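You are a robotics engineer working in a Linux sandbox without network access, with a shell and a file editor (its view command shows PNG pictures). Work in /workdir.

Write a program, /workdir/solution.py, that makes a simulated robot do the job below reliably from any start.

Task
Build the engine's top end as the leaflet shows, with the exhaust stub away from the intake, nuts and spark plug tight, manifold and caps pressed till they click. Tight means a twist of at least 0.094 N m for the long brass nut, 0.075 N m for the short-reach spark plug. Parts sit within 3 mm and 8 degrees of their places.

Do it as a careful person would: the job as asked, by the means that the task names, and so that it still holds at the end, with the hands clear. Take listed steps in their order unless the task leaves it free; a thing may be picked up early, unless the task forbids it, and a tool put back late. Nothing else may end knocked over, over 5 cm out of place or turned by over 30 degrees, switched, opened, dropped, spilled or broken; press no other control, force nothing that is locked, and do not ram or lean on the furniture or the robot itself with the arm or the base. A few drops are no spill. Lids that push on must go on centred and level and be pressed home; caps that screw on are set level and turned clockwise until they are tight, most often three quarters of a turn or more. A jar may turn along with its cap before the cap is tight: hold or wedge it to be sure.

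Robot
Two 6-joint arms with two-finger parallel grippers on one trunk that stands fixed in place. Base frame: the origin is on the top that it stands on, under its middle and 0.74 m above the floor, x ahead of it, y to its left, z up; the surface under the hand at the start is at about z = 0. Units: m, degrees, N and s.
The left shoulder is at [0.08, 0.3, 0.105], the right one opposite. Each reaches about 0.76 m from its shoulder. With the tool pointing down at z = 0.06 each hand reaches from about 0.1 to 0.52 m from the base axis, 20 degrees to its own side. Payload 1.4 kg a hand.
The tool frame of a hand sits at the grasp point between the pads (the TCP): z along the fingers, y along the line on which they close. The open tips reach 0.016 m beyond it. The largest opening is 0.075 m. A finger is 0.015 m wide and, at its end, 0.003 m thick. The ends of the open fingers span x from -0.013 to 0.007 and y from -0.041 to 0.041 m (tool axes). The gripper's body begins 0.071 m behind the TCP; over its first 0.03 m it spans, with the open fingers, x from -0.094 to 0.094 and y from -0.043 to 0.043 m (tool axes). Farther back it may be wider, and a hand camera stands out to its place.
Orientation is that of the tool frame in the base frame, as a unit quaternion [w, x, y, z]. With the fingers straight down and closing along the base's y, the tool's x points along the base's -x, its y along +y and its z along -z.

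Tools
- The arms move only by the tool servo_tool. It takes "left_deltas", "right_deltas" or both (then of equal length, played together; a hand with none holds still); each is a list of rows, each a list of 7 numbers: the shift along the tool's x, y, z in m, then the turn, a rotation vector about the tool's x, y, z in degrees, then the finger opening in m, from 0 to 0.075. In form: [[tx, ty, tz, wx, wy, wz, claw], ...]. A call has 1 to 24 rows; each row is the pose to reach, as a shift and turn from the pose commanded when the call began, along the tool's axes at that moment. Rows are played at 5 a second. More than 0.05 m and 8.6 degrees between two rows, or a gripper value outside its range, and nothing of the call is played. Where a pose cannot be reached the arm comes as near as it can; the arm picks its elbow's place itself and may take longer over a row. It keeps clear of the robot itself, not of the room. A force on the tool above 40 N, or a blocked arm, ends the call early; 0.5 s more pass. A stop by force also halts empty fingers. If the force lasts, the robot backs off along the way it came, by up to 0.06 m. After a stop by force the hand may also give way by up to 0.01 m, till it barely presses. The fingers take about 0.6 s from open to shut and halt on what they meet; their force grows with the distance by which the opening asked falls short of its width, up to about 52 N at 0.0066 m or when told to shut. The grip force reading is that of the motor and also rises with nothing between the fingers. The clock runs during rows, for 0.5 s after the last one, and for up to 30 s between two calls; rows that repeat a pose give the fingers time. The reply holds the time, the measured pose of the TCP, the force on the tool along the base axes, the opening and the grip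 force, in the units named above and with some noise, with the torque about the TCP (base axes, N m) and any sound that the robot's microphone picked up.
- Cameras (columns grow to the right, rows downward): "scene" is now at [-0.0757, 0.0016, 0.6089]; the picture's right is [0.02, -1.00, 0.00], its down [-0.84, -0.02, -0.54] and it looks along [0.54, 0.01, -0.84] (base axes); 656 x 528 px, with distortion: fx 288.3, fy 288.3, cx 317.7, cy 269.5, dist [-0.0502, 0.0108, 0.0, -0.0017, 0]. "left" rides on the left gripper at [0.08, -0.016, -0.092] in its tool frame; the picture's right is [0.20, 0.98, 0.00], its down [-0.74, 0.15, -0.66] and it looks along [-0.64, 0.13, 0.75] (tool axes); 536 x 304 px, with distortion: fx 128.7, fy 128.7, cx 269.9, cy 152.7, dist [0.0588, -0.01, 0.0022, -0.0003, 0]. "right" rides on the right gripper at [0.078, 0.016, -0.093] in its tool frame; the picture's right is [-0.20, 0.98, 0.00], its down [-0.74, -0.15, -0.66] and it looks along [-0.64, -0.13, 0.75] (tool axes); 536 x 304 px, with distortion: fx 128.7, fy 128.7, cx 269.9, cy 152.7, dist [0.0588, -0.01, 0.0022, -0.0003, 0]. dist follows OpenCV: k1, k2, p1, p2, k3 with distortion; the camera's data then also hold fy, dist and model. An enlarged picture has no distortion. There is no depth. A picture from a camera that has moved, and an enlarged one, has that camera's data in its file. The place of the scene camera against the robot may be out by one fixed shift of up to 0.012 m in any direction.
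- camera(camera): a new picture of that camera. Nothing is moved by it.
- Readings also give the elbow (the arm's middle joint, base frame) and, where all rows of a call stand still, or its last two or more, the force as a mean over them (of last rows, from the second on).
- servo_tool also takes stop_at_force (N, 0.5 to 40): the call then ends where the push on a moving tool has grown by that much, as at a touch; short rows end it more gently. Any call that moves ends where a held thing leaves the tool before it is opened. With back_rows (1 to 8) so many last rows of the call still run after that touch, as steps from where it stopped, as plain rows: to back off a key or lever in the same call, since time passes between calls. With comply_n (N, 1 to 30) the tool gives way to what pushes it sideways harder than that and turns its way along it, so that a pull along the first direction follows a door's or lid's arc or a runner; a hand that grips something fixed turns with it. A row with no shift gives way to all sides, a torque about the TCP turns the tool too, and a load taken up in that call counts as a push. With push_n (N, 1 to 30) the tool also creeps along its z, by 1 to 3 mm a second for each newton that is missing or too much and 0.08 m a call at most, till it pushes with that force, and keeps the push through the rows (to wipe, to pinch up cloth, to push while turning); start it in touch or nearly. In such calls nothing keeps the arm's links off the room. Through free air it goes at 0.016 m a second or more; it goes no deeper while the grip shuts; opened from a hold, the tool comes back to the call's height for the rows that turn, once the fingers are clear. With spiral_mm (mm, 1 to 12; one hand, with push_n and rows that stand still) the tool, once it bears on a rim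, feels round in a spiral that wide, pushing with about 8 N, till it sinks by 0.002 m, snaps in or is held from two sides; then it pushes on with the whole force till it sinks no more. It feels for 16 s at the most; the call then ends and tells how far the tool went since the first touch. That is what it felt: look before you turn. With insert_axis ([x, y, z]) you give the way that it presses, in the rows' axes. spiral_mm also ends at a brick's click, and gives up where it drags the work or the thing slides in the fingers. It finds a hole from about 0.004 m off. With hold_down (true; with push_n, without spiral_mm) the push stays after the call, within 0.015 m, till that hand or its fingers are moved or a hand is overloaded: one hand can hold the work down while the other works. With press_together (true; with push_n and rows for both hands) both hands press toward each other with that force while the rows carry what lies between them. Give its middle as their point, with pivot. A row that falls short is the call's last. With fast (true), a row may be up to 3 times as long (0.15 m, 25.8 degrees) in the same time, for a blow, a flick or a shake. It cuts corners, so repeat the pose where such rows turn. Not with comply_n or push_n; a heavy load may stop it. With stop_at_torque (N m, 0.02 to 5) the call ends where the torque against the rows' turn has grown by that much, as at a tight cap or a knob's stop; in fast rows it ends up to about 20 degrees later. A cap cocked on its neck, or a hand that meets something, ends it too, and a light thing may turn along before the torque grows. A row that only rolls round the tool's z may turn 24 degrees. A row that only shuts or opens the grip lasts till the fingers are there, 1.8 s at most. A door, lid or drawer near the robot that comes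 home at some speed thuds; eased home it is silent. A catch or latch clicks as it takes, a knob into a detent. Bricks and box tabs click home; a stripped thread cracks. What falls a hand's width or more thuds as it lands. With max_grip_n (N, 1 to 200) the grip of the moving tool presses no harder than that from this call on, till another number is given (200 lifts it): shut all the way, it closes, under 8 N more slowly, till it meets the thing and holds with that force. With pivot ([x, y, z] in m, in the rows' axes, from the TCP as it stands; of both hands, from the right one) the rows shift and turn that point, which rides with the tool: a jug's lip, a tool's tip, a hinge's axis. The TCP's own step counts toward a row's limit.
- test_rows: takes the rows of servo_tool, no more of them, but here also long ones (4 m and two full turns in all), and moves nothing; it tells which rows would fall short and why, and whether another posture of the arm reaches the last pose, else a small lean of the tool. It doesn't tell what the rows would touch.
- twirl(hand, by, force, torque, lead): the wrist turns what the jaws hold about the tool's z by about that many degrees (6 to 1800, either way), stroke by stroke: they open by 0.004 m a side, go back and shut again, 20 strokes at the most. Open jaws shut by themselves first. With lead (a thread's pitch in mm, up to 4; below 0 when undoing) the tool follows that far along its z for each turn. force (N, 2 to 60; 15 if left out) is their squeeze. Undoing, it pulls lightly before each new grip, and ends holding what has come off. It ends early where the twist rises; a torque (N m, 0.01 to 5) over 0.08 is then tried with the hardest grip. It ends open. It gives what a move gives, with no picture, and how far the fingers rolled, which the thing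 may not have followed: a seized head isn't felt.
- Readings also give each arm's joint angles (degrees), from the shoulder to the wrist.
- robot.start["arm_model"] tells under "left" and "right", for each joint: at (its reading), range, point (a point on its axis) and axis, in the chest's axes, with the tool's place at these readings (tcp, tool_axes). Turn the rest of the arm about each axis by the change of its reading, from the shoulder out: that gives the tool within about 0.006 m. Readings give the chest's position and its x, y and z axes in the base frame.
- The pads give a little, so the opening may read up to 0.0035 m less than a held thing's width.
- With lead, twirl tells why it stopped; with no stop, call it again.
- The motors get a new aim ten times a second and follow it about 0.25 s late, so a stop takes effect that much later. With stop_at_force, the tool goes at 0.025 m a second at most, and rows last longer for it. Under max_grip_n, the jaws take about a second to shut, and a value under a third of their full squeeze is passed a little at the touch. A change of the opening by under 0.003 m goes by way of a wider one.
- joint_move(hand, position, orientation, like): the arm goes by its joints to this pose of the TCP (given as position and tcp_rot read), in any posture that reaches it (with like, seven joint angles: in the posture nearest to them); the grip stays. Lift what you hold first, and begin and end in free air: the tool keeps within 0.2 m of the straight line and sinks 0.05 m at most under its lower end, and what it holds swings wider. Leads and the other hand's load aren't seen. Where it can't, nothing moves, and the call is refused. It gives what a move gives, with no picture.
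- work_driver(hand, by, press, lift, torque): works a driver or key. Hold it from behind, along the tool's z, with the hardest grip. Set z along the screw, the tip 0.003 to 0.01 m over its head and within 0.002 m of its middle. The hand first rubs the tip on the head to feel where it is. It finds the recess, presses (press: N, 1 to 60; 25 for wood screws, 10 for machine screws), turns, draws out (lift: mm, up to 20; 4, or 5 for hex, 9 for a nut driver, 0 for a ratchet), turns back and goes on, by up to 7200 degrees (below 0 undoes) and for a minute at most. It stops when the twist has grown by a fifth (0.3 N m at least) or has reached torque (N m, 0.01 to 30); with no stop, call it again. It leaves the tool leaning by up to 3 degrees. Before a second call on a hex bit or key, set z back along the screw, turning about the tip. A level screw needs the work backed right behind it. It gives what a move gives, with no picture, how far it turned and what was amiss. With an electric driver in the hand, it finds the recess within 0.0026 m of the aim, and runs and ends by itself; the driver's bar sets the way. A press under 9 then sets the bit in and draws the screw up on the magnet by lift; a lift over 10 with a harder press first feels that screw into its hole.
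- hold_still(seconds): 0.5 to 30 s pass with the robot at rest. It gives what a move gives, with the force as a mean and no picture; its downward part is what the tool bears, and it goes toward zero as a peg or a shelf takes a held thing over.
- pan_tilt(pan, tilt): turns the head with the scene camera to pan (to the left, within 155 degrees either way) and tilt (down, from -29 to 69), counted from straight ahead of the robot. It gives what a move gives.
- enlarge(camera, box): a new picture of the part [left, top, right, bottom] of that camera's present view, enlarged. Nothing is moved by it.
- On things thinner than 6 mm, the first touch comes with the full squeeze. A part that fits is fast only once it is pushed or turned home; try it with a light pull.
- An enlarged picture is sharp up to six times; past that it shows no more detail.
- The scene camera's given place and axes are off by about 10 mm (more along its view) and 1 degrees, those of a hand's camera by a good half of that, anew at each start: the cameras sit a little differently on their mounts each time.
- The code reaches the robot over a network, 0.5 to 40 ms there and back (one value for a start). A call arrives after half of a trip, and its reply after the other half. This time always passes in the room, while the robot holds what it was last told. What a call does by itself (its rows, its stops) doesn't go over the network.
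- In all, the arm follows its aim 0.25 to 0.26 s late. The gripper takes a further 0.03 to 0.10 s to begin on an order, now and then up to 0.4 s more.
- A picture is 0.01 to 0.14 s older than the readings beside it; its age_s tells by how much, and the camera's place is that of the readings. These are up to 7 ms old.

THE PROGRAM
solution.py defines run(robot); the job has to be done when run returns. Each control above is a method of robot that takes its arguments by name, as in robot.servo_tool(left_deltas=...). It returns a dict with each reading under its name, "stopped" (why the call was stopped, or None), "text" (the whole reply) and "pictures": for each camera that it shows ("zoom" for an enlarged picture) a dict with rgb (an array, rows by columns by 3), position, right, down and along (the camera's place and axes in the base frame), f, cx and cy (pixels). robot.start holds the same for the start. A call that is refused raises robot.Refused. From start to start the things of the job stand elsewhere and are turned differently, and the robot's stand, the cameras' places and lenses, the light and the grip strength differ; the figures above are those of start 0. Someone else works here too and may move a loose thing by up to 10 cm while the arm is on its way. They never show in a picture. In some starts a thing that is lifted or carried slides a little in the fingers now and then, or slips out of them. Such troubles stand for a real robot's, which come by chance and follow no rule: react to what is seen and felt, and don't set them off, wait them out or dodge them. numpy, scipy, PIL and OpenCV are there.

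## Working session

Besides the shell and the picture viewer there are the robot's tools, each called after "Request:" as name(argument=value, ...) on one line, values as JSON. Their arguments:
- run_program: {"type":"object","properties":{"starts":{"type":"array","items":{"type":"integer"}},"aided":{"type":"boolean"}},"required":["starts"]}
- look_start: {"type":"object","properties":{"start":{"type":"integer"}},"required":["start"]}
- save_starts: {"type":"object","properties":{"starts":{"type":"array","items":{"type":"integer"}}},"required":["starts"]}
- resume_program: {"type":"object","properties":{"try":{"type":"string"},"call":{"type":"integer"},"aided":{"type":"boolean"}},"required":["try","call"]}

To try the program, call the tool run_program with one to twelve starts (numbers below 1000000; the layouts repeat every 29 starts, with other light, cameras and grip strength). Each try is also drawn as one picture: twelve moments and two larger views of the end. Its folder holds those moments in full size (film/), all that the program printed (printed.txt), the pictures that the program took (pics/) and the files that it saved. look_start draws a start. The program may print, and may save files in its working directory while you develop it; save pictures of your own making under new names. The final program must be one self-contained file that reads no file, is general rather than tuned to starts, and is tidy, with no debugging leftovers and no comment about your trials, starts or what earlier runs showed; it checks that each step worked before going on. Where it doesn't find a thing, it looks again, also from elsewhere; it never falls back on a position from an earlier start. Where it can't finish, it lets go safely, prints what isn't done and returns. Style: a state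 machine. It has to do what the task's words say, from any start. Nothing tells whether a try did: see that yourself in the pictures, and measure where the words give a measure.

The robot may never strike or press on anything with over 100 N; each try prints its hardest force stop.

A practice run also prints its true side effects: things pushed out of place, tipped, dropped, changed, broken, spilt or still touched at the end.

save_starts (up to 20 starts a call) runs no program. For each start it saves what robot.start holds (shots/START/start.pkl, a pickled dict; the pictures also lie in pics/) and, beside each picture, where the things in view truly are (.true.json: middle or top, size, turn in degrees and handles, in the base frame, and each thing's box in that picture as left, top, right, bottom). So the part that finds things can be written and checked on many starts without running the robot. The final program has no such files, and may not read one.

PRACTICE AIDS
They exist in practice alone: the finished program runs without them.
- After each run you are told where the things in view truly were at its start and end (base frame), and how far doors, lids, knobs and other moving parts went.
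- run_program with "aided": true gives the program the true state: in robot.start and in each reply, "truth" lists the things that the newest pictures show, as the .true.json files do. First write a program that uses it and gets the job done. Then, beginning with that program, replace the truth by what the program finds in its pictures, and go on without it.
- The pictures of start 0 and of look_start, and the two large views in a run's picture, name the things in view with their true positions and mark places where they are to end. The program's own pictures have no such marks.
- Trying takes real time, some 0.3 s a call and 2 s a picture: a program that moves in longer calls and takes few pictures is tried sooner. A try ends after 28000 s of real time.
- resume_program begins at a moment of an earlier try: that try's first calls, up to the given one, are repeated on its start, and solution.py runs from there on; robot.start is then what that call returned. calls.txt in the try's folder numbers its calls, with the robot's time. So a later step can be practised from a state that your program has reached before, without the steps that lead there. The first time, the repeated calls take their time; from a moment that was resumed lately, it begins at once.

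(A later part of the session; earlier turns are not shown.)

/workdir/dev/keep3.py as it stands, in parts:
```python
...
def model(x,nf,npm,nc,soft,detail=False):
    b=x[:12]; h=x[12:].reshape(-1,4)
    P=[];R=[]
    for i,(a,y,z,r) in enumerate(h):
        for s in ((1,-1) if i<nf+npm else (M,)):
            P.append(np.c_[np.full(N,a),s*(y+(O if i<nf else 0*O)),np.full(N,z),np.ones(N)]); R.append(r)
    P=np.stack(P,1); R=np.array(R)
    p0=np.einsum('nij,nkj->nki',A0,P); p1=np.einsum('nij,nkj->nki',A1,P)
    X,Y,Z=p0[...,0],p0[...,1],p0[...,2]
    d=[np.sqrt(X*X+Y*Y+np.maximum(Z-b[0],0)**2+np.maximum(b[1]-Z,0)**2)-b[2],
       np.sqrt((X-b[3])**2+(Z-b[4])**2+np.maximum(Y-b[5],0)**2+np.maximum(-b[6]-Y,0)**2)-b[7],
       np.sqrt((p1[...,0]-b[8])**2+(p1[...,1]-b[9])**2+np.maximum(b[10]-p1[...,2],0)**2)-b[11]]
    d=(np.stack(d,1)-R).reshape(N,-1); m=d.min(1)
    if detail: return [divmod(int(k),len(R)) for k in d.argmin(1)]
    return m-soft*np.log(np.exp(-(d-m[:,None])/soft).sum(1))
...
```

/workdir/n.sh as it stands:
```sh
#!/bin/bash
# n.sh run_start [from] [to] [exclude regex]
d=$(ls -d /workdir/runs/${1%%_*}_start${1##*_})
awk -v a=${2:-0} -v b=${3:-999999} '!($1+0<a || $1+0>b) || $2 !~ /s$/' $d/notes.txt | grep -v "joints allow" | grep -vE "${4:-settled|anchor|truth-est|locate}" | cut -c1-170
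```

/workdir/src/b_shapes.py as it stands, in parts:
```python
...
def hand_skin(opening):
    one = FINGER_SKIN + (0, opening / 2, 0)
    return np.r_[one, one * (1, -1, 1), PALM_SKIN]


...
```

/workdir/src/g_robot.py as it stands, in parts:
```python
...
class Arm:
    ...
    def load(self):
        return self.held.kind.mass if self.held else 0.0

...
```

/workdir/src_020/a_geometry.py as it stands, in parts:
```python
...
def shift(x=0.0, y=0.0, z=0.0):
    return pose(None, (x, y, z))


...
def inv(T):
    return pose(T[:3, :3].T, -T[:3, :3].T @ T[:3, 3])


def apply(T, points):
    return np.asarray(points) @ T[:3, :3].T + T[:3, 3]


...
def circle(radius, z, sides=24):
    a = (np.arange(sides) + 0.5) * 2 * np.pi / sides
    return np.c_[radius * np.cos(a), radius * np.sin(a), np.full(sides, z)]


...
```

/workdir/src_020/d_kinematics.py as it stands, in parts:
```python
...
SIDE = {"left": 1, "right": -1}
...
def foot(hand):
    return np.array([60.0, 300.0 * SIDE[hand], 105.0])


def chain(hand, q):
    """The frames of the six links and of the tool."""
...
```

Request:
run_program(starts=[2,5,6,7,11,12,14,15], aided=true)

```text
start 2: the program ran to its end; ended at 1445 s after 959 calls; force stops 0; side effects: none; picture: runs/024_start2/film.png
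truly, at the start (base frame, m): hollow dowel middle [0.363, 0.007, 0.01], turned 9.0 degrees; hollow dowel middle [0.408, 0.037, 0.01], turned -56.0 degrees; green base gasket middle [0.219, 0.285, 0.018], turned -96.0 degrees; finned cylinder middle [0.406, 0.289, 0.028], turned 43.0 degrees; copper head gasket middle [0.235, 0.387, 0.018], turned -94.0 degrees; cylinder head middle [0.397, 0.118, 0.012], turned 7.0 degrees; thick head washer middle [0.295, 0.407, 0.019], turned -90.0 degrees; thick head washer middle [0.295, 0.359, 0.019], turned -90.0 degrees; thick head washer middle [0.295, 0.311, 0.019], turned -90.0 degrees; thick head washer middle [0.283, 0.264, 0.014], turned -88.0 degrees; reed valve middle [0.098, 0.099, 0.018], turned 89.0 degrees; long brass nut middle [0.23, -0.194, 0.018], turned -145.0 degrees; long brass nut middle [0.118, -0.197, 0.009], turned -84.0 degrees; long brass nut middle [0.31, -0.146, 0.018], turned 55.0 degrees; long brass nut middle [0.185, -0.036, 0.009], turned 138.0 degrees; short-reach spark plug middle [0.206, -0.103, 0.043], turned 54.0 degrees
truly, at the end (base frame, m): hollow dowel middle [0.28, 0.079, 0.089], turned 4.0 degrees; hollow dowel middle [0.24, 0.131, 0.089], turned -29.0 degrees; green base gasket middle [0.259, 0.105, 0.085], turned -90.0 degrees; finned cylinder middle [0.26, 0.113, 0.113], turned -90.0 degrees; copper head gasket middle [0.261, 0.105, 0.142], turned 90.0 degrees; cylinder head middle [0.26, 0.105, 0.154], turned -90.0 degrees; thick head washer middle [0.28, 0.079, 0.168], turned 135.0 degrees; thick head washer middle [0.24, 0.132, 0.168], turned 146.0 degrees; thick head washer middle [0.28, 0.131, 0.168], turned 148.0 degrees; thick head washer middle [0.24, 0.079, 0.168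], turned -69.0 degrees; long brass nut middle [0.24, 0.131, 0.178], turned -95.0 degrees; long brass nut middle [0.24, 0.079, 0.178], turned -38.0 degrees; long brass nut middle [0.28, 0.131, 0.178], turned 94.0 degrees; long brass nut middle [0.28, 0.079, 0.178], turned 146.0 degrees; short-reach spark plug middle [0.26, 0.105, 0.188], turned 93.0 degrees; orange suppressor cap middle [0.26, 0.105, 0.206], turned 171.0 degrees

start 5: the program ran to its end; ended at 1695 s after 1123 calls; force stops 0; side effects: none; picture: runs/024_start5/film.png
truly, at the start (base frame, m): hollow dowel middle [0.064, -0.069, 0.01], turned 32.0 degrees; hollow dowel middle [0.41, 0.155, 0.01], turned 163.0 degrees; green base gasket middle [0.257, 0.28, 0.018], turned -90.0 degrees; finned cylinder middle [0.429, 0.274, 0.028], turned -180.0 degrees; copper head gasket middle [0.258, 0.39, 0.018], turned -90.0 degrees; cylinder head middle [0.419, 0.474, 0.012], turned -84.0 degrees; thick head washer middle [0.333, 0.415, 0.011], turned -88.0 degrees; thick head washer middle [0.31, 0.352, 0.011], turned -89.0 degrees; thick head washer middle [0.329, 0.294, 0.011], turned -94.0 degrees; thick head washer middle [0.331, 0.25, 0.011], turned -90.0 degrees; reed valve middle [0.482, 0.004, 0.018], turned -22.0 degrees; long brass nut middle [0.426, 0.077, 0.009], turned 52.0 degrees; long brass nut middle [0.229, -0.366, 0.009], turned 86.0 degrees; long brass nut middle [0.199, 0.04, 0.009], turned 40.0 degrees; long brass nut middle [0.092, -0.141, 0.009], turned -131.0 degrees; short-reach spark plug middle [0.257, -0.125, 0.043], turned 58.0 degrees
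truly, at the end (base frame, m): hollow dowel middle [0.29, 0.131, 0.089], turned -127.0 degrees; green base gasket middle [0.31, 0.105, 0.085], turned -91.0 degrees; finned cylinder middle [0.31, 0.112, 0.113], turned -89.0 degrees; copper head gasket middle [0.309, 0.105, 0.142], turned 90.0 degrees; cylinder head middle [0.31, 0.105, 0.154], turned 90.0 degrees; thick head washer middle [0.29, 0.079, 0.168], turned -134.0 degrees; thick head washer middle [0.33, 0.079, 0.168], turned -153.0 degrees; thick head washer middle [0.29, 0.131, 0.168], turned -142.0 degrees; thick head washer middle [0.33, 0.131, 0.168], turned -146.0 degrees; reed valve middle [0.31, 0.023, 0.078], turned -88.0 degrees; long brass nut middle [0.29, 0.131, 0.178], turned 88.0 degrees; long brass nut middle [0.29, 0.079, 0.178], turned -174.0 degrees; long brass nut middle [0.33, 0.079, 0.178], turned 27.0 degrees; long brass nut middle [0.33, 0.131, 0.178], turned -83.0 degrees; short-reach spark plug middle [0.31, 0.105, 0.188], turned 105.0 degrees; orange suppressor cap middle [0.31, 0.105, 0.206], turned -129.0 degrees

start 6: the program ran to its end; ended at 1207 s after 745 calls; force stops 0; side effects: none; picture: runs/024_start6/film.png
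truly, at the start (base frame, m): hollow dowel middle [0.342, -0.332, 0.019], turned -151.0 degrees; hollow dowel middle [0.321, -0.36, 0.019], turned -40.0 degrees; green base gasket middle [0.287, 0.134, 0.018], turned -89.0 degrees; finned cylinder middle [0.461, -0.183, 0.028], turned 94.0 degrees; copper head gasket middle [0.258, 0.24, 0.018], turned -90.0 degrees; cylinder head middle [0.536, 0.256, 0.012], turned 29.0 degrees; thick head washer middle [0.345, 0.257, 0.019], turned -90.0 degrees; thick head washer middle [0.328, 0.223, 0.011], turned -89.0 degrees; thick head washer middle [0.345, 0.145, 0.019], turned -91.0 degrees; thick head washer middle [0.345, 0.115, 0.019], turned -89.0 degrees; reed valve middle [0.514, -0.316, 0.018], turned 86.0 degrees; long brass nut middle [0.135, -0.07, 0.009], turned 160.0 degrees; long brass nut middle [0.196, -0.12, 0.009], turned 23.0 degrees; long brass nut middle [0.193, -0.028, 0.009], turned 2.0 degrees; short-reach spark plug middle [0.435, -0.329, 0.034], turned -160.0 degrees; orange suppressor cap middle [0.35, -0.206, 0.022], turned 175.0 degrees
truly, at the end (base frame, m): green base gasket middle [0.31, -0.045, 0.085], turned -91.0 degrees; finned cylinder middle [0.309, -0.037, 0.113], turned -90.0 degrees; copper head gasket middle [0.31, -0.045, 0.142], turned -91.0 degrees; cylinder head middle [0.31, -0.045, 0.154], turned -91.0 degrees; thick head washer middle [0.331, -0.019, 0.168], turned -60.0 degrees; thick head washer middle [0.291, -0.071, 0.168], turned -127.0 degrees; thick head washer middle [0.331, -0.071, 0.168], turned -61.0 degrees; thick head washer middle [0.291, -0.019, 0.168], turned -65.0 degrees; long brass nut middle [0.33, -0.071, 0.178], turned 110.0 degrees; long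 brass nut middle [0.29, -0.019, 0.178], turned -2.0 degrees; long brass nut middle [0.29, -0.071, 0.178], turned -5.0 degrees; long brass nut middle [0.33, -0.019, 0.178], turned -67.0 degrees; short-reach spark plug middle [0.31, -0.045, 0.188], turned -121.0 degrees; orange suppressor cap middle [0.31, -0.045, 0.206], turned -161.0 degrees; intake manifold middle [0.31, -0.127, 0.091], turned 105.0 degrees; red dust cap middle [0.31, -0.127, 0.105], turned -25.0 degrees

start 7: the program ran to its end; ended at 1429 s after 933 calls; force stops 0; side effects: none; picture: runs/024_start7/film.png
truly, at the start (base frame, m): hollow dowel middle [0.182, -0.038, 0.01], turned -90.0 degrees; hollow dowel middle [0.148, 0.126, 0.01], turned -169.0 degrees; green base gasket middle [0.26, 0.286, 0.018], turned -87.0 degrees; finned cylinder middle [0.452, 0.245, 0.028], turned -137.0 degrees; copper head gasket middle [0.258, 0.39, 0.018], turned -90.0 degrees; cylinder head middle [0.444, 0.362, 0.012], turned 118.0 degrees; thick head washer middle [0.315, 0.412, 0.011], turned -89.0 degrees; thick head washer middle [0.333, 0.365, 0.011], turned -89.0 degrees; thick head washer middle [0.33, 0.294, 0.011], turned -93.0 degrees; thick head washer middle [0.345, 0.263, 0.019], turned -90.0 degrees; reed valve middle [0.222, -0.352, 0.018], turned -112.0 degrees; long brass nut middle [0.364, -0.338, 0.009], turned -116.0 degrees; long brass nut middle [0.294, -0.233, 0.018], turned 129.0 degrees; long brass nut middle [0.416, -0.064, 0.009], turned 77.0 degrees; long brass nut middle [0.094, -0.172, 0.009], turned -115.0 degrees; short-reach spark plug middle [0.162, 0.001, 0.034], turned -134.0 degrees
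truly, at the end (base frame, m): green base gasket middle [0.31, 0.104, 0.085], turned -90.0 degrees; finned cylinder middle [0.311, 0.112, 0.113], turned -90.0 degrees; copper head gasket middle [0.31, 0.105, 0.142], turned -91.0 degrees; cylinder head middle [0.309, 0.105, 0.154], turned -90.0 degrees; thick head washer middle [0.29, 0.131, 0.168], turned -144.0 degrees; thick head washer middle [0.29, 0.079, 0.168], turned -134.0 degrees; thick head washer middle [0.33, 0.132, 0.168], turned -158.0 degrees; thick head washer middle [0.33, 0.08, 0.168], turned -43.0 degrees; long brass nut middle [0.29, 0.131, 0.178], turned -54.0 degrees; long brass nut middle [0.33, 0.131, 0.178], turned 128.0 degrees; long brass nut middle [0.33, 0.079, 0.178], turned 90.0 degrees; long brass nut middle [0.29, 0.079, 0.178], turned -96.0 degrees; short-reach spark plug middle [0.309, 0.105, 0.188], turned -120.0 degrees; orange suppressor cap middle [0.309, 0.105, 0.206], turned -137.0 degrees; intake manifold middle [0.31, 0.023, 0.091], turned 43.0 degrees; red dust cap middle [0.31, 0.023, 0.106], turned 101.0 degrees

start 11: the program ran to its end; ended at 1206 s after 2842 calls; force stops 0; side effects: none; picture: runs/024_start11/film.png
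truly, at the start (base frame, m): hollow dowel middle [0.21, 0.114, 0.01], turned 129.0 degrees; hollow dowel middle [0.341, -0.27, 0.019], turned 29.0 degrees; green base gasket middle [0.257, 0.23, 0.018], turned -90.0 degrees; finned cylinder middle [0.389, 0.436, 0.028], turned 8.0 degrees; copper head gasket middle [0.284, 0.333, 0.018], turned -86.0 degrees; cylinder head middle [0.523, 0.38, 0.012], turned 65.0 degrees; thick head washer middle [0.345, 0.357, 0.019], turned -90.0 degrees; thick head washer middle [0.345, 0.309, 0.019], turned -90.0 degrees; thick head washer middle [0.332, 0.25, 0.011], turned -86.0 degrees; thick head washer middle [0.345, 0.213, 0.019], turned -90.0 degrees; reed valve middle [0.37, -0.059, 0.026], turned 36.0 degrees; long brass nut middle [0.198, 0.021, 0.009], turned -107.0 degrees; long brass nut middle [0.448, -0.25, 0.009], turned 82.0 degrees; long brass nut middle [0.162, -0.12, 0.009], turned 167.0 degrees; short-reach spark plug middle [0.423, 0.02, 0.034], turned 82.0 degrees; orange suppressor cap middle [0.427, -0.032, 0.022], turned 78.0 degrees
truly, at the end (base frame, m): green base gasket middle [0.31, 0.055, 0.085], turned -90.0 degrees; finned cylinder middle [0.31, 0.062, 0.113], turned -90.0 degrees; copper head gasket middle [0.31, 0.055, 0.142], turned 90.0 degrees; cylinder head middle [0.31, 0.055, 0.154], turned -90.0 degrees; thick head washer middle [0.29, 0.082, 0.168], turned 137.0 degrees; thick head washer middle [0.33, 0.081, 0.168], turned 25.0 degrees; thick head washer middle [0.291, 0.029, 0.168], turned -114.0 degrees; thick head washer middle [0.331, 0.029, 0.168], turned -46.0 degrees; reed valve middle [0.37, -0.059, 0.026], turned 36.0 degrees; long brass nut middle [0.126, -0.366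, 0.009], turned 93.0 degrees; long brass nut middle [0.33, 0.029, 0.178], turned -95.0 degrees; long brass nut middle [0.33, 0.081, 0.178], turned 127.0 degrees; long brass nut middle [0.29, 0.081, 0.178], turned -152.0 degrees; short-reach spark plug middle [0.423, 0.02, 0.034], turned 82.0 degrees; orange suppressor cap middle [0.427, -0.032, 0.022], turned 78.0 degrees; intake manifold middle [0.13, -0.192, 0.017], turned 153.0 degrees
 os.path.exists('/workdir/STOP'): raise TimeoutError('dev limit')
                                                                              ^^^^^^^^^^^^^^^^^^^^^^^^^^^^^^^
TimeoutError: dev limit

start 12: the program ran to its end; ended at 1420 s after 909 calls; force stops 0; side effects: none; picture: runs/024_start12/film.png
truly, at the start (base frame, m): hollow dowel middle [0.244, -0.181, 0.019], turned 146.0 degrees; hollow dowel middle [0.409, -0.199, 0.004], turned -96.0 degrees; green base gasket middle [0.26, 0.236, 0.018], turned -89.0 degrees; finned cylinder middle [0.458, 0.22, 0.028], turned -72.0 degrees; copper head gasket middle [0.274, 0.333, 0.018], turned -94.0 degrees; cylinder head middle [0.269, 0.484, 0.012], turned -102.0 degrees; thick head washer middle [0.346, 0.362, 0.019], turned -91.0 degrees; thick head washer middle [0.345, 0.309, 0.019], turned -90.0 degrees; thick head washer middle [0.316, 0.251, 0.011], turned -86.0 degrees; thick head washer middle [0.345, 0.213, 0.019], turned -90.0 degrees; reed valve middle [0.071, -0.096, 0.018], turned 14.0 degrees; long brass nut middle [0.501, -0.014, 0.009], turned 133.0 degrees; long brass nut middle [0.421, -0.026, 0.009], turned -72.0 degrees; long brass nut middle [0.399, 0.07, 0.009], turned -72.0 degrees; long brass nut middle [0.13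, 0.01, 0.009], turned -114.0 degrees; short-reach spark plug middle [0.335, -0.26, 0.043], turned 43.0 degrees
truly, at the end (base frame, m): green base gasket middle [0.31, 0.055, 0.085], turned -90.0 degrees; finned cylinder middle [0.31, 0.063, 0.113], turned -90.0 degrees; copper head gasket middle [0.31, 0.055, 0.142], turned 90.0 degrees; cylinder head middle [0.309, 0.055, 0.154], turned 90.0 degrees; thick head washer middle [0.33, 0.029, 0.168], turned 133.0 degrees; thick head washer middle [0.33, 0.081, 0.168], turned -61.0 degrees; thick head washer middle [0.29, 0.029, 0.168], turned -111.0 degrees; thick head washer middle [0.29, 0.081, 0.168], turned -32.0 degrees; long brass nut middle [0.33, 0.081, 0.178], turned 142.0 degrees; long brass nut middle [0.29, 0.081, 0.178], turned -34.0 degrees; long brass nut middle [0.29, 0.029, 0.178], turned -39.0 degrees; long brass nut middle [0.33, 0.029, 0.178], turned -94.0 degrees; short-reach spark plug middle [0.309, 0.055, 0.188], turned 150.0 degrees; orange suppressor cap middle [0.309, 0.055, 0.206], turned -120.0 degrees; intake manifold middle [0.31, -0.027, 0.091], turned 107.0 degrees; red dust cap middle [0.31, -0.027, 0.105], turned 91.0 degrees

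start 14: the program ran to its end; ended at 1299 s after 871 calls; force stops 0; side effects: none; picture: runs/024_start14/film.png
truly, at the start (base frame, m): hollow dowel middle [0.377, -0.241, 0.01], turned 23.0 degrees; hollow dowel middle [0.055, -0.084, 0.01], turned 160.0 degrees; green base gasket middle [0.233, 0.23, 0.018], turned -91.0 degrees; finned cylinder middle [0.407, 0.186, 0.028], turned 70.0 degrees; copper head gasket middle [0.227, 0.338, 0.018], turned -93.0 degrees; cylinder head middle [0.506, 0.369, 0.012], turned 139.0 degrees; thick head washer middle [0.296, 0.351, 0.019], turned -89.0 degrees; thick head washer middle [0.295, 0.309, 0.019], turned -90.0 degrees; thick head washer middle [0.295, 0.261, 0.019], turned -90.0 degrees; thick head washer middle [0.295, 0.213, 0.019], turned -90.0 degrees; reed valve middle [0.412, -0.112, 0.018], turned -79.0 degrees; long brass nut middle [0.465, -0.367, 0.009], turned -17.0 degrees; long brass nut middle [0.329, -0.097, 0.009], turned 30.0 degrees; long brass nut middle [0.264, -0.244, 0.018], turned 127.0 degrees; long brass nut middle [0.121, 0.0, 0.009], turned 13.0 degrees; short-reach spark plug middle [0.399, 0.019, 0.034], turned -79.0 degrees
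truly, at the end (base frame, m): finned cylinder middle [0.26, 0.062, 0.113], turned -90.0 degrees; copper head gasket middle [0.26, 0.055, 0.142], turned 89.0 degrees; cylinder head middle [0.26, 0.055, 0.154], turned 89.0 degrees; thick head washer middle [0.241, 0.029, 0.168], turned 172.0 degrees; thick head washer middle [0.281, 0.081, 0.168], turned 130.0 degrees; thick head washer middle [0.241, 0.081, 0.168], turned -63.0 degrees; thick head washer middle [0.28, 0.029, 0.168], turned -30.0 degrees; long brass nut middle [0.28, 0.081, 0.178], turned 1.0 degrees; long brass nut middle [0.24, 0.081, 0.178], turned 70.0 degrees; long brass nut middle [0.24, 0.029, 0.178], turned 122.0 degrees; long brass nut middle [0.28, 0.029, 0.178], turned 10.0 degrees; short-reach spark plug middle [0.26, 0.055, 0.188], turned -14.0 degrees; orange suppressor cap middle [0.26, 0.055, 0.206], turned -14.0 degrees; intake manifold middle [0.26, -0.027, 0.091], turned -121.0 degrees; red dust cap middle [0.26, -0.027, 0.105], turned 95.0 degrees; grinding paste tin middle [0.62, -0.35, 0.025], turned -78.0 degrees

start 15: the program ran to its end; ended at 1416 s after 907 calls; force stops 0; side effects: none; picture: runs/024_start15/film.png
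truly, at the start (base frame, m): hollow dowel middle [0.419, -0.326, 0.01], turned -39.0 degrees; hollow dowel middle [0.318, -0.208, 0.01], turned -155.0 degrees; green base gasket middle [0.28, 0.133, 0.018], turned -89.0 degrees; finned cylinder middle [0.171, -0.038, 0.028], turned 53.0 degrees; copper head gasket middle [0.277, 0.229, 0.018], turned -88.0 degrees; cylinder head middle [0.417, 0.083, 0.012], turned -79.0 degrees; thick head washer middle [0.345, 0.257, 0.019], turned -90.0 degrees; thick head washer middle [0.345, 0.209, 0.019], turned -90.0 degrees; thick head washer middle [0.333, 0.171, 0.011], turned -88.0 degrees; thick head washer middle [0.345, 0.113, 0.019], turned -90.0 degrees; long brass nut middle [0.488, -0.214, 0.009], turned 44.0 degrees; long brass nut middle [0.437, -0.012, 0.009], turned 148.0 degrees; long brass nut middle [0.387, -0.181, 0.009], turned 49.0 degrees; long brass nut middle [0.104, -0.119, 0.009], turned -63.0 degrees; short-reach spark plug middle [0.439, -0.112, 0.034], turned 25.0 degrees; orange suppressor cap middle [0.249, -0.093, 0.03], turned 90.0 degrees
truly, at the end (base frame, m): green base gasket middle [0.309, -0.045, 0.085], turned -91.0 degrees; finned cylinder middle [0.31, -0.037, 0.113], turned -90.0 degrees; copper head gasket middle [0.311, -0.045, 0.142], turned -90.0 degrees; cylinder head middle [0.31, -0.045, 0.154], turned -90.0 degrees; thick head washer middle [0.33, -0.019, 0.168], turned -48.0 degrees; thick head washer middle [0.29, -0.019, 0.168], turned -61.0 degrees; thick head washer middle [0.29, -0.071, 0.168], turned -131.0 degrees; thick head washer middle [0.33, -0.071, 0.168], turned -62.0 degrees; long brass nut middle [0.29, -0.019, 0.178], turned 56.0 degrees; long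 brass nut middle [0.33, -0.019, 0.178], turned 47.0 degrees; long brass nut middle [0.33, -0.071, 0.178], turned 57.0 degrees; long brass nut middle [0.29, -0.071, 0.178], turned 171.0 degrees; short-reach spark plug middle [0.31, -0.045, 0.188], turned 9.0 degrees; orange suppressor cap middle [0.31, -0.045, 0.206], turned 125.0 degrees; intake manifold middle [0.31, -0.127, 0.091], turned -31.0 degrees; red dust cap middle [0.31, -0.127, 0.105], turned 159.0 degrees
```

```bash
cd /workdir && ./sm.sh 024; cat sm.sh v.sh; python3 -c "
import pickle,numpy as np
np.set_printoptions(precision=1,suppress=True,linewidth=200)
for k,(c,x,p,n) in sorted(pickle.load(open('tmp/keep3.pkl','rb')).items()): print(k,round(c),p);print(x[:12]);print(x[12:].reshape(-1,4));print(sorted(n.items()))"
```

```text
11: d145 d200 <155 SET_DOWN> b262 c294 h331 h370 w424 w474 w526 w586 n711 n839 n984 [972 a pose is out of reach] [1130 a finger landed on something] [1648 a finger landed on something] [2056 a pose is out of reach] [2632 a pose is out of reach]     if time.time() - DEV.wall > DEV.limit or os.path.exists('/workdir/ TimeoutError: dev limit wall 3875 cpu 292
12: d137 <153 SET_DOWN> d240 b277 c308 h353 <311 SET_DOWN> <334 SET_DOWN> h464 w507 w542 w582 w608 n737 n878 n1002 n1127 s1268 s1310 r1350 m1374 r1412 <907 FINISH> wall 3453 cpu 195
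14: d126 d163 <231 REGRIP> b216 c252 h292 h323 w363 w401 w438 w476 n601 n738 n869 n995 s1118 s1187 r1225 m1255 r1292 <869 FINISH> wall 3215 cpu 164
15: d145 d210 b254 <224 SET_DOWN> c325 h361 [307 a pose is out of reach] h397 w460 w521 w560 w618 n758 n899 n1031 n1167 s1264 s1303 r1342 m1381 r1409 <905 FINISH> wall 3464 cpu 204
2: d112 d172 b211 c244 h282 <240 SET_DOWN> h337 w388 w432 w482 {390 thud} [391 stopped in row 3 (left hand): the ] <391 SURVEY> w590 n738 n888 n1021 n1158 s1269 s1313 r1348 m1399 r1437 <957 FINISH> wall 3368 cpu 198
5: d145 d192 [152 stopped in row 8 (left hand): the ] <152 SET_DOWN> [164 part isn't where it was seen] <164 SURVEY> b412 <308 SET_DOWN> c468 h500 h538 w592 w669 [501 part isn't where it was seen] <501 SURVEY> w796 w876 n1000 n1123 n1253 n1393 s1498 s1542 r1583 m1629 [1069 part isn't where it was seen] <1069 SURVEY> r1687 <1121 FINISH> wall 3827 cpu 305
6: d103 d141 b192 c238 h273 h318 w355 w396 w430 w476 n605 n729 n853 n977 s1075 s1108 r1134 m1169 r1199 <743 FINISH> wall 2918 cpu 157
7: d116 d170 b205 <201 SET_DOWN> c263 h297 h345 w409 w457 w517 w570 n705 n853 n991 n1130 s1248 s1288 r1323 <866 REGRIP> m1394 r1421 <931 FINISH> wall 3539 cpu 203
#!/bin/bash
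# one line per try of a run: times of fitted parts and setbacks
for d in /workdir/runs/$1_start*; do echo -n "${d##*start}: "; grep -E "FITTED|SETBACK|Error|== (REGRIP|SET_DOWN|PEER|SURVEY|FINISH)|crack|thud|pop" $d/notes.txt | sed -E 's/^([0-9]+) ([0-9]+)s FITTED (\w).*/\3\2/; s/^([0-9]+) [0-9]+s SETBACK (the )?(.{0,34}).*/[\1 \3]/; s/^([0-9]+) [0-9]+s == (\w+).*/<\1 \2>/; s/^([0-9]+) .*(crack|thud|pop).*/{\1 \2}/' | cut -c1-70 | tail -n +2 | tr '\n' ' '; tail -1 $d/log.txt | grep -o "wall.*"; done
#!/bin/bash
# v.sh run_start from to  (from may be Fn = after n-th FITTED)
d=/workdir/runs/${1%%_*}_start${1##*_}; a=${2:-0}; b=${3:-99999}
[[ $a == F* ]] && a=$(( $(grep FITTED $d/notes.txt | sed -n ${a#F}p | cut -d' ' -f1) + 1 ))
[[ $b == F* ]] && b=$(grep FITTED $d/notes.txt | sed -n ${b#F}p | cut -d' ' -f1)
/workdir/n.sh $1 $a ${b:-99999} "settled|anchor|locate|== (SEARCH|ALIGN|LAY|RELEASE|CHECK|CHOOSE|APPROACH|TAKE|OFFER|SLIDE|RECOVER)|looked|tested.*every|lower 0|^ |^$|^Trace${4:+|$4}" | sed 's/ [0-9]*s / /; s/   truth-est/  T/' | cut -c1-140 | uniq
2 95 [-0.5 -0.3 -0.1  0.   0.2  0.5  1. ]
[   8.   -48.4  -27.7  167.9    2.1 -833.5 -840.2 1100.6  179.6    2.4  100.7  -82.3]
[[  12.6   22.7  -60.4   83.9]
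 [ -56.3  -21.2  -27.7   83.4]
 [ -48.1  -22.6  -87.4   83.3]
 [ -24.5    2.9 -144.2   83.6]]
[((0, 1), 1), ((1, 0), 109), ((1, 1), 68), ((1, 2), 108), ((1, 3), 111), ((1, 4), 233), ((1, 5), 334), ((1, 6), 260)]
3 92 [-0.6 -0.4 -0.2  0.   0.2  0.6  1. ]
[ -32.3  -88.2  -80.4  157.9    3.3 -548.3 -554.   702.7   34.3   11.3   46.4  -65.2]
[[  -1.6   92.3   19.3   82.5]
 [  10.4   21.7  -69.1   77.6]
 [ -50.8  -17.7  -24.4   77.2]
 [ -51.    19.2  -77.9   77.1]
 [ -38.5   33.8 -133.6   77.7]
 [  14.     2.9 -146.9   77.4]
 [ -12.8    1.   -91.4   77.1]]
[((1, 0), 5), ((1, 1), 8), ((1, 2), 83), ((1, 3), 57), ((1, 4), 85), ((1, 5), 89), ((1, 6), 240), ((1, 7), 189), ((1, 8), 100), ((1, 9), 84), ((1, 10), 70), ((1, 11), 214)]
4 72 [-0.5 -0.3 -0.1  0.   0.2  0.5  0.9]
[  13.2  -26.1  -36.2  165.9    5.9 -615.6 -629.4  837.4   74.8  -12.2   28.5  -45.9]
[[  22.2   -1.2  -30.4   44.3]
 [ -17.     9.9  -25.3    6.5]
 [  11.    82.   -60.9   45. ]
 [ -57.5   -2.1  -24.4   43.5]
 [ -70.2   19.   -88.9   43.3]
 [ -29.4   21.9  -78.2   43.3]
 [ -37.5   27.7 -141.5   43.6]
 [  65.7    9.3 -141.    23.5]
 [  36.9   34.9 -118.5   43.8]
 [   7.2   -7.3 -118.9   43.5]]
[((1, 0), 17), ((1, 1), 8), ((1, 4), 17), ((1, 5), 7), ((1, 6), 94), ((1, 7), 83), ((1, 8), 118), ((1, 9), 95), ((1, 10), 275), ((1, 11), 149), ((1, 12), 134), ((1, 13), 54), ((1, 15), 41), ((1, 16), 132)]
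```

```bash
cd /workdir && sed -i 's/np.maximum(Y-b\[5\],0)\*\*2+np.maximum(-b\[6\]-Y,0)\*\*2/np.maximum(abs(Y-b[5]+15)-abs(b[6]),0)**2/; s/np.maximum(Z-b\[0\],0)\*\*2+np.maximum(b\[1\]-Z,0)\*\*2/np.maximum(abs(Z-b[0]+35)-abs(b[1]+120),0)**2/' dev/keep3.py && rm tmp/keep3.pkl && (nice -n 19 env OMP_NUM_THREADS=1 python3 dev/keep3.py 0 240 > tmp/keep3.txt 2>&1 &) ; for r in 022_start9 022_start10 022_start4 024_start11; do echo $r; grep tested runs/$r/notes.txt | awk '{print $4}' | sort | uniq -c; grep "tested left" runs/$r/notes.txt | tail -3 | cut -c1-330; done; ./v.sh 024_11 F13 99999 "tested|mount" | cut -c1-130 | head -70
```

```text
022_start9
    446 left
    604 right
1070 165s tested left [-64.0 2.56 36.6 26.1 -10.9 22.0] every row is in reach
1071 165s tested left [-67.0 5.64 32.3 30.2 2.10 -8.37] every row is in reach
1072 165s tested left [-67.4 1.59 37.8 23.8 2.87 -8.56] every row is in reach
022_start10
    165 left
    388 right
570 181s tested left [-73.7 46.3 -7.79 35.3 -51.5 -108.0] left hand would fall short: row 18, 19, 20, 21, 22 (row 18: the arm would meet the robot's body; short by 0.02 m and 0.0 degrees; no clear posture reaches the last pose from here)
571 181s tested left [-73.0 46.5 -5.98 31.6 -56.2 -108.9] left hand would fall short: row 18, 19, 20, 21, 22 (row 18: the arm would meet the robot's body; short by 0.018 m and 0.0 degrees; no clear posture reaches the last pose from here)
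572 181s tested left [-73.3 46.5 -5.85 30.9 -56.3 -109.5] left hand would fall short: row 18, 19, 20, 21, 22 (row 18: the arm would meet the robot's body; short by 0.019 m and 0.0 degrees; no clear posture reaches the last pose from here)
022_start4
     72 right
024_start11
     90 left
   2147 right
2764 1194s tested left [-66.5 5.10 32.5 30.2 -8.61 21.1] every row is in reach
2765 1194s tested left [-67.9 8.78 27.7 34.8 1.31 -8.69] every row is in reach
2766 1194s tested left [-68.3 4.51 33.2 28.7 2.10 -8.95] every row is in reach
775 plan 11.18 right 40 spare 14 shallow 0 slide 0 lift -5.7 bite 4.8 tips 40.0 False [-183.7 -421.2 9.00] 0.00
778 refind nut 0.60 [-1.24 -0.22 1.47] z 0.84 tilt 5.50 unrest 1.32
778   T [0.75 1.03 -1.29] z [0.00 18.0] tilt 0 yaw 93.00
834 plan 12.56 right 40 spare 14 shallow 0 slide 1 lift 7.5 bite 3.2 tips 34.4 True [-184.9 -421.4 10.5] 0.00
837 refind nut 0.60 [0.50 -0.81 -0.06] z 1.27 tilt 1.14 unrest 1.38
837   T [0.25 1.84 -1.24] z [0.00 18.0] tilt 0 yaw 93.00
881 plan 14.06 right 25 spare 14 shallow 0 slide 0 lift -7.1 bite 5.1 tips 35.2 False [-184.4 -422.2 10.4] 0.00
883 refind nut 0.62 [0.17 -0.18 -1.51] z -0.48 tilt 3.03 unrest 0.48
883   T [0.09 2.03 0.27] z [0.00 18.0] tilt 0 yaw 93.00
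914 plan 11.66 right 40 spare 14 shallow 0 slide 0 lift -5.0 bite 4.8 tips 40.0 False [-184.2 -422.4 8.90] 0.00
917 refind nut 0.73 [-0.29 1.10 2.87] z 2.34 tilt 3.77 unrest 2.75
917   T [0.38 0.93 -2.60] z [0.00 18.0] tilt 0 yaw 93.00
967 plan 8.77 right 25 spare 14 shallow 0 slide 0 lift -7.9 bite 5.1 tips 40.0 False [-184.5 -421.3 11.8] 0.00
971 !! {'right hand out of reach, approached as far as the arm can': "row 2 (row 2: the arm would meet the robot's body; short by 
972 SETBACK a pose is out of reach
1035 plan 12.73 right 40 spare 14 shallow 0 slide 0 lift 2.3 bite 4.9 tips 36.2 True [-184.5 -421.3 11.8] 0.00
1037 refind nut 0.70 [-0.20 -1.18 -2.09] z 0.39 tilt 2.28 unrest 0.66
1037   T [0.58 2.11 -0.51] z [0.00 18.0] tilt 0 yaw 93.00
1072 plan 19.56 right 40 spare 14 shallow 0 slide 0 lift -5.7 bite 4.8 tips 40.0 False [-184.7 -422.5 9.68] 0.00
1074 refind nut 0.67 [0.19 0.53 1.29] z 1.70 tilt 2.24 unrest 1.93
1074   T [0.39 1.58 -1.80] z [0.00 18.0] tilt 0 yaw 93.00
1126 plan 21.64 right 45 spare 14 shallow 0 slide 0 lift 2.9 bite 4.9 tips 40.0 True [-184.6 -421.9 11.0] 0.00
1130 SETBACK a finger landed on something
1186 plan 29.90 right 40 spare 14 shallow 0 slide 0 lift -7.0 bite 4.8 tips 40.0 False [-184.6 -421.9 11.0] 0.00
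1188 refind nut 0.69 [0.03 0.15 0.16] z 1.50 tilt 5.20 unrest 1.97
1188   T [0.37 1.43 -1.96] z [0.00 18.0] tilt 0 yaw 93.00
1241 plan 17.22 right 25 spare 14 shallow 0 slide 0 lift -7.2 bite 5.1 tips 35.3 False [-184.5 -421.8 11.1] 0.00
1243 refind nut 0.70 [-0.01 -0.60 -0.84] z 1.11 tilt 1.35 unrest 1.23
1243   T [0.38 2.03 -1.11] z [0.00 18.0] tilt 0 yaw 93.00
1339 plan 29.39 right 45 spare 14 shallow 0 slide 0 lift -3.0 bite 4.8 tips 40.0 False [-184.5 -422.4 10.3] 0.00
1341 refind nut 0.63 [0.20 0.50 -0.68] z 0.32 tilt 2.40 unrest 0.56
1341   T [0.18 1.53 -0.43] z [0.00 18.0] tilt 0 yaw 93.00
1465 plan 22.96 right 15 spare 14 shallow 0 slide 0 lift -6.2 bite 5.3 tips 33.8 False [-184.3 -421.9 9.60] 0.00
1467 refind nut 0.72 [-1.08 -0.31 -0.13] z 0.42 tilt 0.43 unrest 0.46
1467   T [1.26 1.84 -0.30] z [0.00 18.0] tilt 0 yaw 93.00
1643 plan 33.21 right 45 spare 14 shallow 0 slide 0 lift 1.2 bite 5.4 tips 37.3 True [-185.4 -422.2 9.47] 0.00
1648 SETBACK a finger landed on something
1880 plan 50.96 right 45 spare 14 shallow 0 slide 0 lift 1.2 bite 5.4 tips 37.3 True [-185.4 -422.2 9.47] 0.00
1882 refind nut 0.63 [0.35 -0.26 -2.20] z -2.25 tilt 4.28 unrest 2.25
1882   T [0.91 2.10 1.90] z [0.00 18.0] tilt 0 yaw 93.00
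1933 plan 24.36 right 25 spare 14 shallow 0 slide 0 lift -3.4 bite 5.1 tips 35.4 False [-185.1 -422.5 7.27] 0.00
1935 refind nut 0.72 [0.63 -0.38 2.46] z 0.21 tilt 4.12 unrest 0.60
1935   T [0.28 2.48 -0.56] z [0.00 18.0] tilt 0 yaw 93.00
2054 plan 32.95 right 40 spare 14 shallow 0 slide 0 lift -6.4 bite 4.8 tips 40.0 False [-184.4 -422.8 9.73] 0.00
2055 !! {'right hand out of reach, approached as far as the arm can': "row 23 (row 23: the arm would meet the robot's body; short 
2056 SETBACK a pose is out of reach
2217 plan 88.47 right 45 spare 14 shallow 0 slide 0 lift -5.8 bite 4.8 tips 40.0 False [-184.4 -422.8 9.73] 0.00
2219 refind nut 0.70 [-0.54 0.30 0.74] z 0.63 tilt 7.79 unrest 1.14
2219   T [0.82 2.19 -1.30] z [0.00 18.0] tilt 0 yaw 93.00
2431 plan 35.12 right 20 spare 14 shallow 0 slide 0 lift -5.7 bite 5.3 tips 32.8 False [-185.0 -422.5 10.5] 0.00
2433 refind nut 0.58 [-0.30 -0.69 0.09] z 0.90 tilt 5.59 unrest 1.38
2433   T [1.12 2.88 -1.39] z [0.00 18.0] tilt 0 yaw 93.00
2630 plan 34.60 right 25 spare 14 shallow 0 slide 0 lift -6.5 bite 5.1 tips 32.6 False [-185.3 -423.2 10.6] 0.00
2631 !! {'right hand out of reach, approached as far as the arm can': "row 1 (row 1: the arm would meet the robot's body; short by
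2632 SETBACK a pose is out of reach
2842 plan 50.83 right 25 spare 14 shallow 0 slide 0 lift -6.5 bite 5.1 tips 32.6 False [-185.3 -423.2 10.6] 0.00
2842 Traceback (most recent call last):
TimeoutError: dev limit
```

```bash
cd /workdir && sleep 235; cat > dev/k3show.py <<'E'
import pickle,numpy as np
np.set_printoptions(precision=1,suppress=True,linewidth=200)
for k,(c,x,p,n) in sorted(pickle.load(open('tmp/keep3.pkl','rb')).items()): print(k,round(c),p);print(x[:12]);print(x[12:].reshape(-1,4).tolist().__repr__() if 0 else str(x[12:].reshape(-1,4)).replace('\n',''));print(sorted(n.items()))
E
python3 dev/k3show.py; grep -n "PEDESTAL\|POLE\|^FINGER\|^PALM\|^WRIST\|^LENS\|^TOE\|def hand_skin" -A1 src/b_shapes.py | head -40; sed -n '/^class World/,/def unrest/p' src/e_world.py
```

```text
2 333 [-0.8 -0.5 -0.2 -0.   0.3  2.1  5.1]
[-14.9 -89.3  -9.6  75.  -24.2  16.1  34.9  12.1 -13.   -1.3 269.9 165.7]
[[  42.4   60.9   37.6    9.7] [ -36.1   44.  -109.8   12.7] [ -43.9    0.1 -239.2  100.8] [  53.7   11.7 -254.4    2.5]]
[((1, 2), 1), ((1, 3), 2), ((1, 5), 1), ((2, 4), 562), ((2, 5), 599), ((2, 6), 59)]
3 1363 [-11.9  -4.6  -0.8  -0.2   1.    3.8   8. ]
[ -18.  -152.8   39.4  103.9   -8.7   31.5   84.7   14.1  181.4   53.8    1.3   17.2]
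[[  -1.7    1.1   -6.1   -1.5] [   8.5   57.9  -32.1   -4.3] [  -5.7   11.9  -53.2   -7.3] [ -27.    10.3  -77.2    6.6] [ -79.4   99.4 -157.8   26.8] [ -44.    -0.3 -167.    37.7] [  37.1   61.2 -170.6   23.8]]
[((0, 2), 3), ((0, 3), 5), ((0, 8), 1), ((1, 0), 5), ((1, 1), 9), ((1, 2), 27), ((1, 3), 19), ((1, 4), 30), ((1, 5), 18), ((1, 6), 39), ((1, 7), 45), ((1, 8), 4), ((1, 9), 3), ((1, 10), 2), ((1, 11), 1), ((2, 3), 3), ((2, 4), 3), ((2, 6), 13), ((2, 7), 1), ((2, 8), 68), ((2, 9), 8), ((2, 10), 865), ((2, 11), 52)]
4 1857 [-9.9 -3.9 -1.2  0.1  1.5  5.5 14.8]
[  17.8 -119.6 -216.    55.7  -27.4    9.8  -46.9 -199.8  167.1    0.5   17.2 -300.4]
[[ -29.9   68.5   24.8  208.4] [  18.6    7.4  -10.6  209.1] [  16.6   89.     1.4  217.9] [ -35.4  -15.3 -147.6  304.8] [ -45.2   21.2 -108.    23.9] [ -44.     4.2 -154.7  304. ] [ -44.4    6.  -183.2  304.9] [  -9.3  -10.9 -163.6  312.7] [  -8.8   14.8 -161.7  310.5] [ -25.2    3.2 -158.1  304.4]]
[((1, 0), 6), ((1, 1), 10), ((1, 2), 11), ((1, 3), 15), ((1, 4), 39), ((1, 5), 42), ((1, 6), 5), ((1, 7), 4), ((1, 14), 20), ((1, 15), 13), ((2, 6), 90), ((2, 7), 101), ((2, 10), 149), ((2, 11), 142), ((2, 12), 148), ((2, 13), 103), ((2, 14), 112), ((2, 15), 96), ((2, 16), 118)]
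64:FINGER = finger()
65-TIP = 17.0
66:TOE = np.array([(x, y, TIP) for x in (-6.5, -3, 0, 3, 6) for y in (0, 3)])
67:FINGER_SKIN = np.r_[TOE, [p for p in FINGER.dots(3.0) if 2 < p[2] < 15], [p for p in FINGER.dots(6.0) if p[2] <= 2]]
68:PALM = block(92, 88, -92, -61, step=100).at(-42)
69:PALM_SKIN = PALM.dots(10.0)
70:WRIST = PALM + prism(circle(40, -205, 8), -92, 200).at(-44) + block(80, 30, -112, -88, step=100).at(35)
71:LENS = block(40, 40, -28, -2, step=100)
72-LIMB = lathe([(0, -45), (45, -45), (45, 300), (0, 300)], 8, 400)
73:PEDESTAL = prism(circle(50, 0, 8), 140, 400)
74:POLE = loft([circle(20, 100, 8), circle(20, 550, 8) - (68, 0, 0)], 500) + prism(circle(52, 0, 8), 50, 400)
75-
--
87:def hand_skin(opening):
88-    one = FINGER_SKIN + (0, opening / 2, 0)
class World:
    """The bench with the parts that are known to lie on it or to sit on the engine."""

    def __init__(self):
        self.calibration = Calibration()
        self.leaflet = None
        self.parts, self.mirages, self.unseen = [], [], np.zeros((0, 3))

    @property
    def base(self):
        return inv(self.calibration.bench())

    @property
    def complete(self):
        return sum(not part.suspect for part in self.parts) == len(STEPS)

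    @property
    def doubts(self):
        return [part for part in self.parts if part.score < CLEAR and not part.suspect]

    @property
    def blind(self):
        """Solids for the spots that no picture has shown."""
        return np.c_[self.unseen[:, :2], np.tile([1, 0, 0, 0, 8, 0], (len(self.unseen), 1))]

    def loose(self, kind):
        return [part for part in self.parts if part.kind is kind and not part.fitted]

    def bodies(self, but=None):
        return [(BENCH, np.eye(4))] + [(part.kind.shape, part.T) for part in self.parts if part is not but]

    def furniture(self):
        """The solids of everything but the parts."""
        robot = [circle(52, 60), circle(42, 130), circle(24, 330) - (8, 0, 0), circle(40, 700) - (50, 0, 0)]
        robot += [ring + (60, y, 0) for y in (-300, 300) for ring in (circle(40, 140), oblong(68, 200, 2))]
        board = [oblong(200 - x, 435, 1.74 * (x + 10)) + (100 + x / 2 - 3, 0, 0) for x in range(0, 150, 10)]
        return np.r_[FIXED, [solid(apply(self.base, ring)) for ring in robot],
                     [solid(apply(self.leaflet, ring)) for ring in board]]

    def solids(self, but=None):
        parts = [step for part in self.parts if part is not but for step in stepped(part.skin)]
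        return np.r_[self.furniture(), np.reshape(parts, (-1, 8))]

    def floors(self):
        """The solids on which a part may rest."""
        solids = np.r_[self.furniture(), np.reshape([solid(part.skin) for part in self.parts if part.fitted], (-1, 8))]
        engine = np.hypot(*solids[:, :2].T) < 100
        return solids[(solids[:, 4:6].max(1) > 16) & (engine | (solids[:, 7] < 18))]


def unrest(solids, kind, T):
```

```bash
cd /workdir && cat > dev/keep3.py <<'E'
exec(open('/workdir/dev/o.py').read())
from scipy.optimize import least_squares
D=[x for f in glob.glob('tmp/probe3_*.pkl') for x in pickle.load(open(f,'rb')) if x[3] is not None]
D=[x for x in D if x[4][2]<5 and x[1]==0]
F=np.array([chain(x[0],x[3]) for x in D]); N=len(D); O=np.array([x[2]/2 for x in D]); M=np.array([-SIDE[x[0]] for x in D])
# for every fixed point of the hand: how sharp is the lower edge of its distance to the shoulder / the axis?
g=np.array(list(itertools.product(range(-100,130,6),range(-70,71,6),range(-200,25,6))),float)
A0=np.linalg.inv(F[:,0])@F[:,-1]
Ab=np.array([inv(shift(*foot(x[0])))@f[-1] for f,x in zip(F,D)])
import cv2
img=np.full((560,1120,3),255,np.uint8)
for col,A in enumerate((A0,Ab)):
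  for a,x,m in zip(A,D,M):
    pts=[(apply(a,hand_skin(x[2])[::7]),(170,170,170)),]
    for P,c in pts:
        S=P[abs(P[:,1])<15]; 
        for u,v in ((S[:,0],-S[:,2]),):
            img[np.clip(140+v,0,279).astype(int),np.clip(100+u,0,279).astype(int)+560*col]=c
        for k,(lo,hi) in enumerate(((-100,-70),(-55,-35),(-12,12))):
            S=P[(P[:,2]>lo)&(P[:,2]<hi)]; r,cc=divmod(k+1,2)
            img[np.clip(140-S[:,1],0,279).astype(int)+280*r,np.clip(100+S[:,0],0,279).astype(int)+280*cc+560*col]=c
  for a,x,m in zip(A,D,M):
    p=apply(a,(86,17*m,-101))
    if abs(p[1])<25: cv2.circle(img,(int(100+p[0])+560*col,int(140-p[2])),1,(0,0,255),-1)
    for k,(lo,hi) in enumerate(((-100,-70),(-60,-30),(-15,15))):
        r,cc=divmod(k+1,2)
        if lo<p[2]<hi: cv2.circle(img,(int(100+p[0])+560*col+280*cc,int(140-p[1])+280*r),1,(0,0,255),-1)
for i in range(4):
    for j in range(2):
        cv2.circle(img,(100+280*i,140+280*j),50,(255,0,0),1)
cv2.imwrite('tmp/a.png',img)
E
python3 dev/keep3.py
```

```text
(no output)
```

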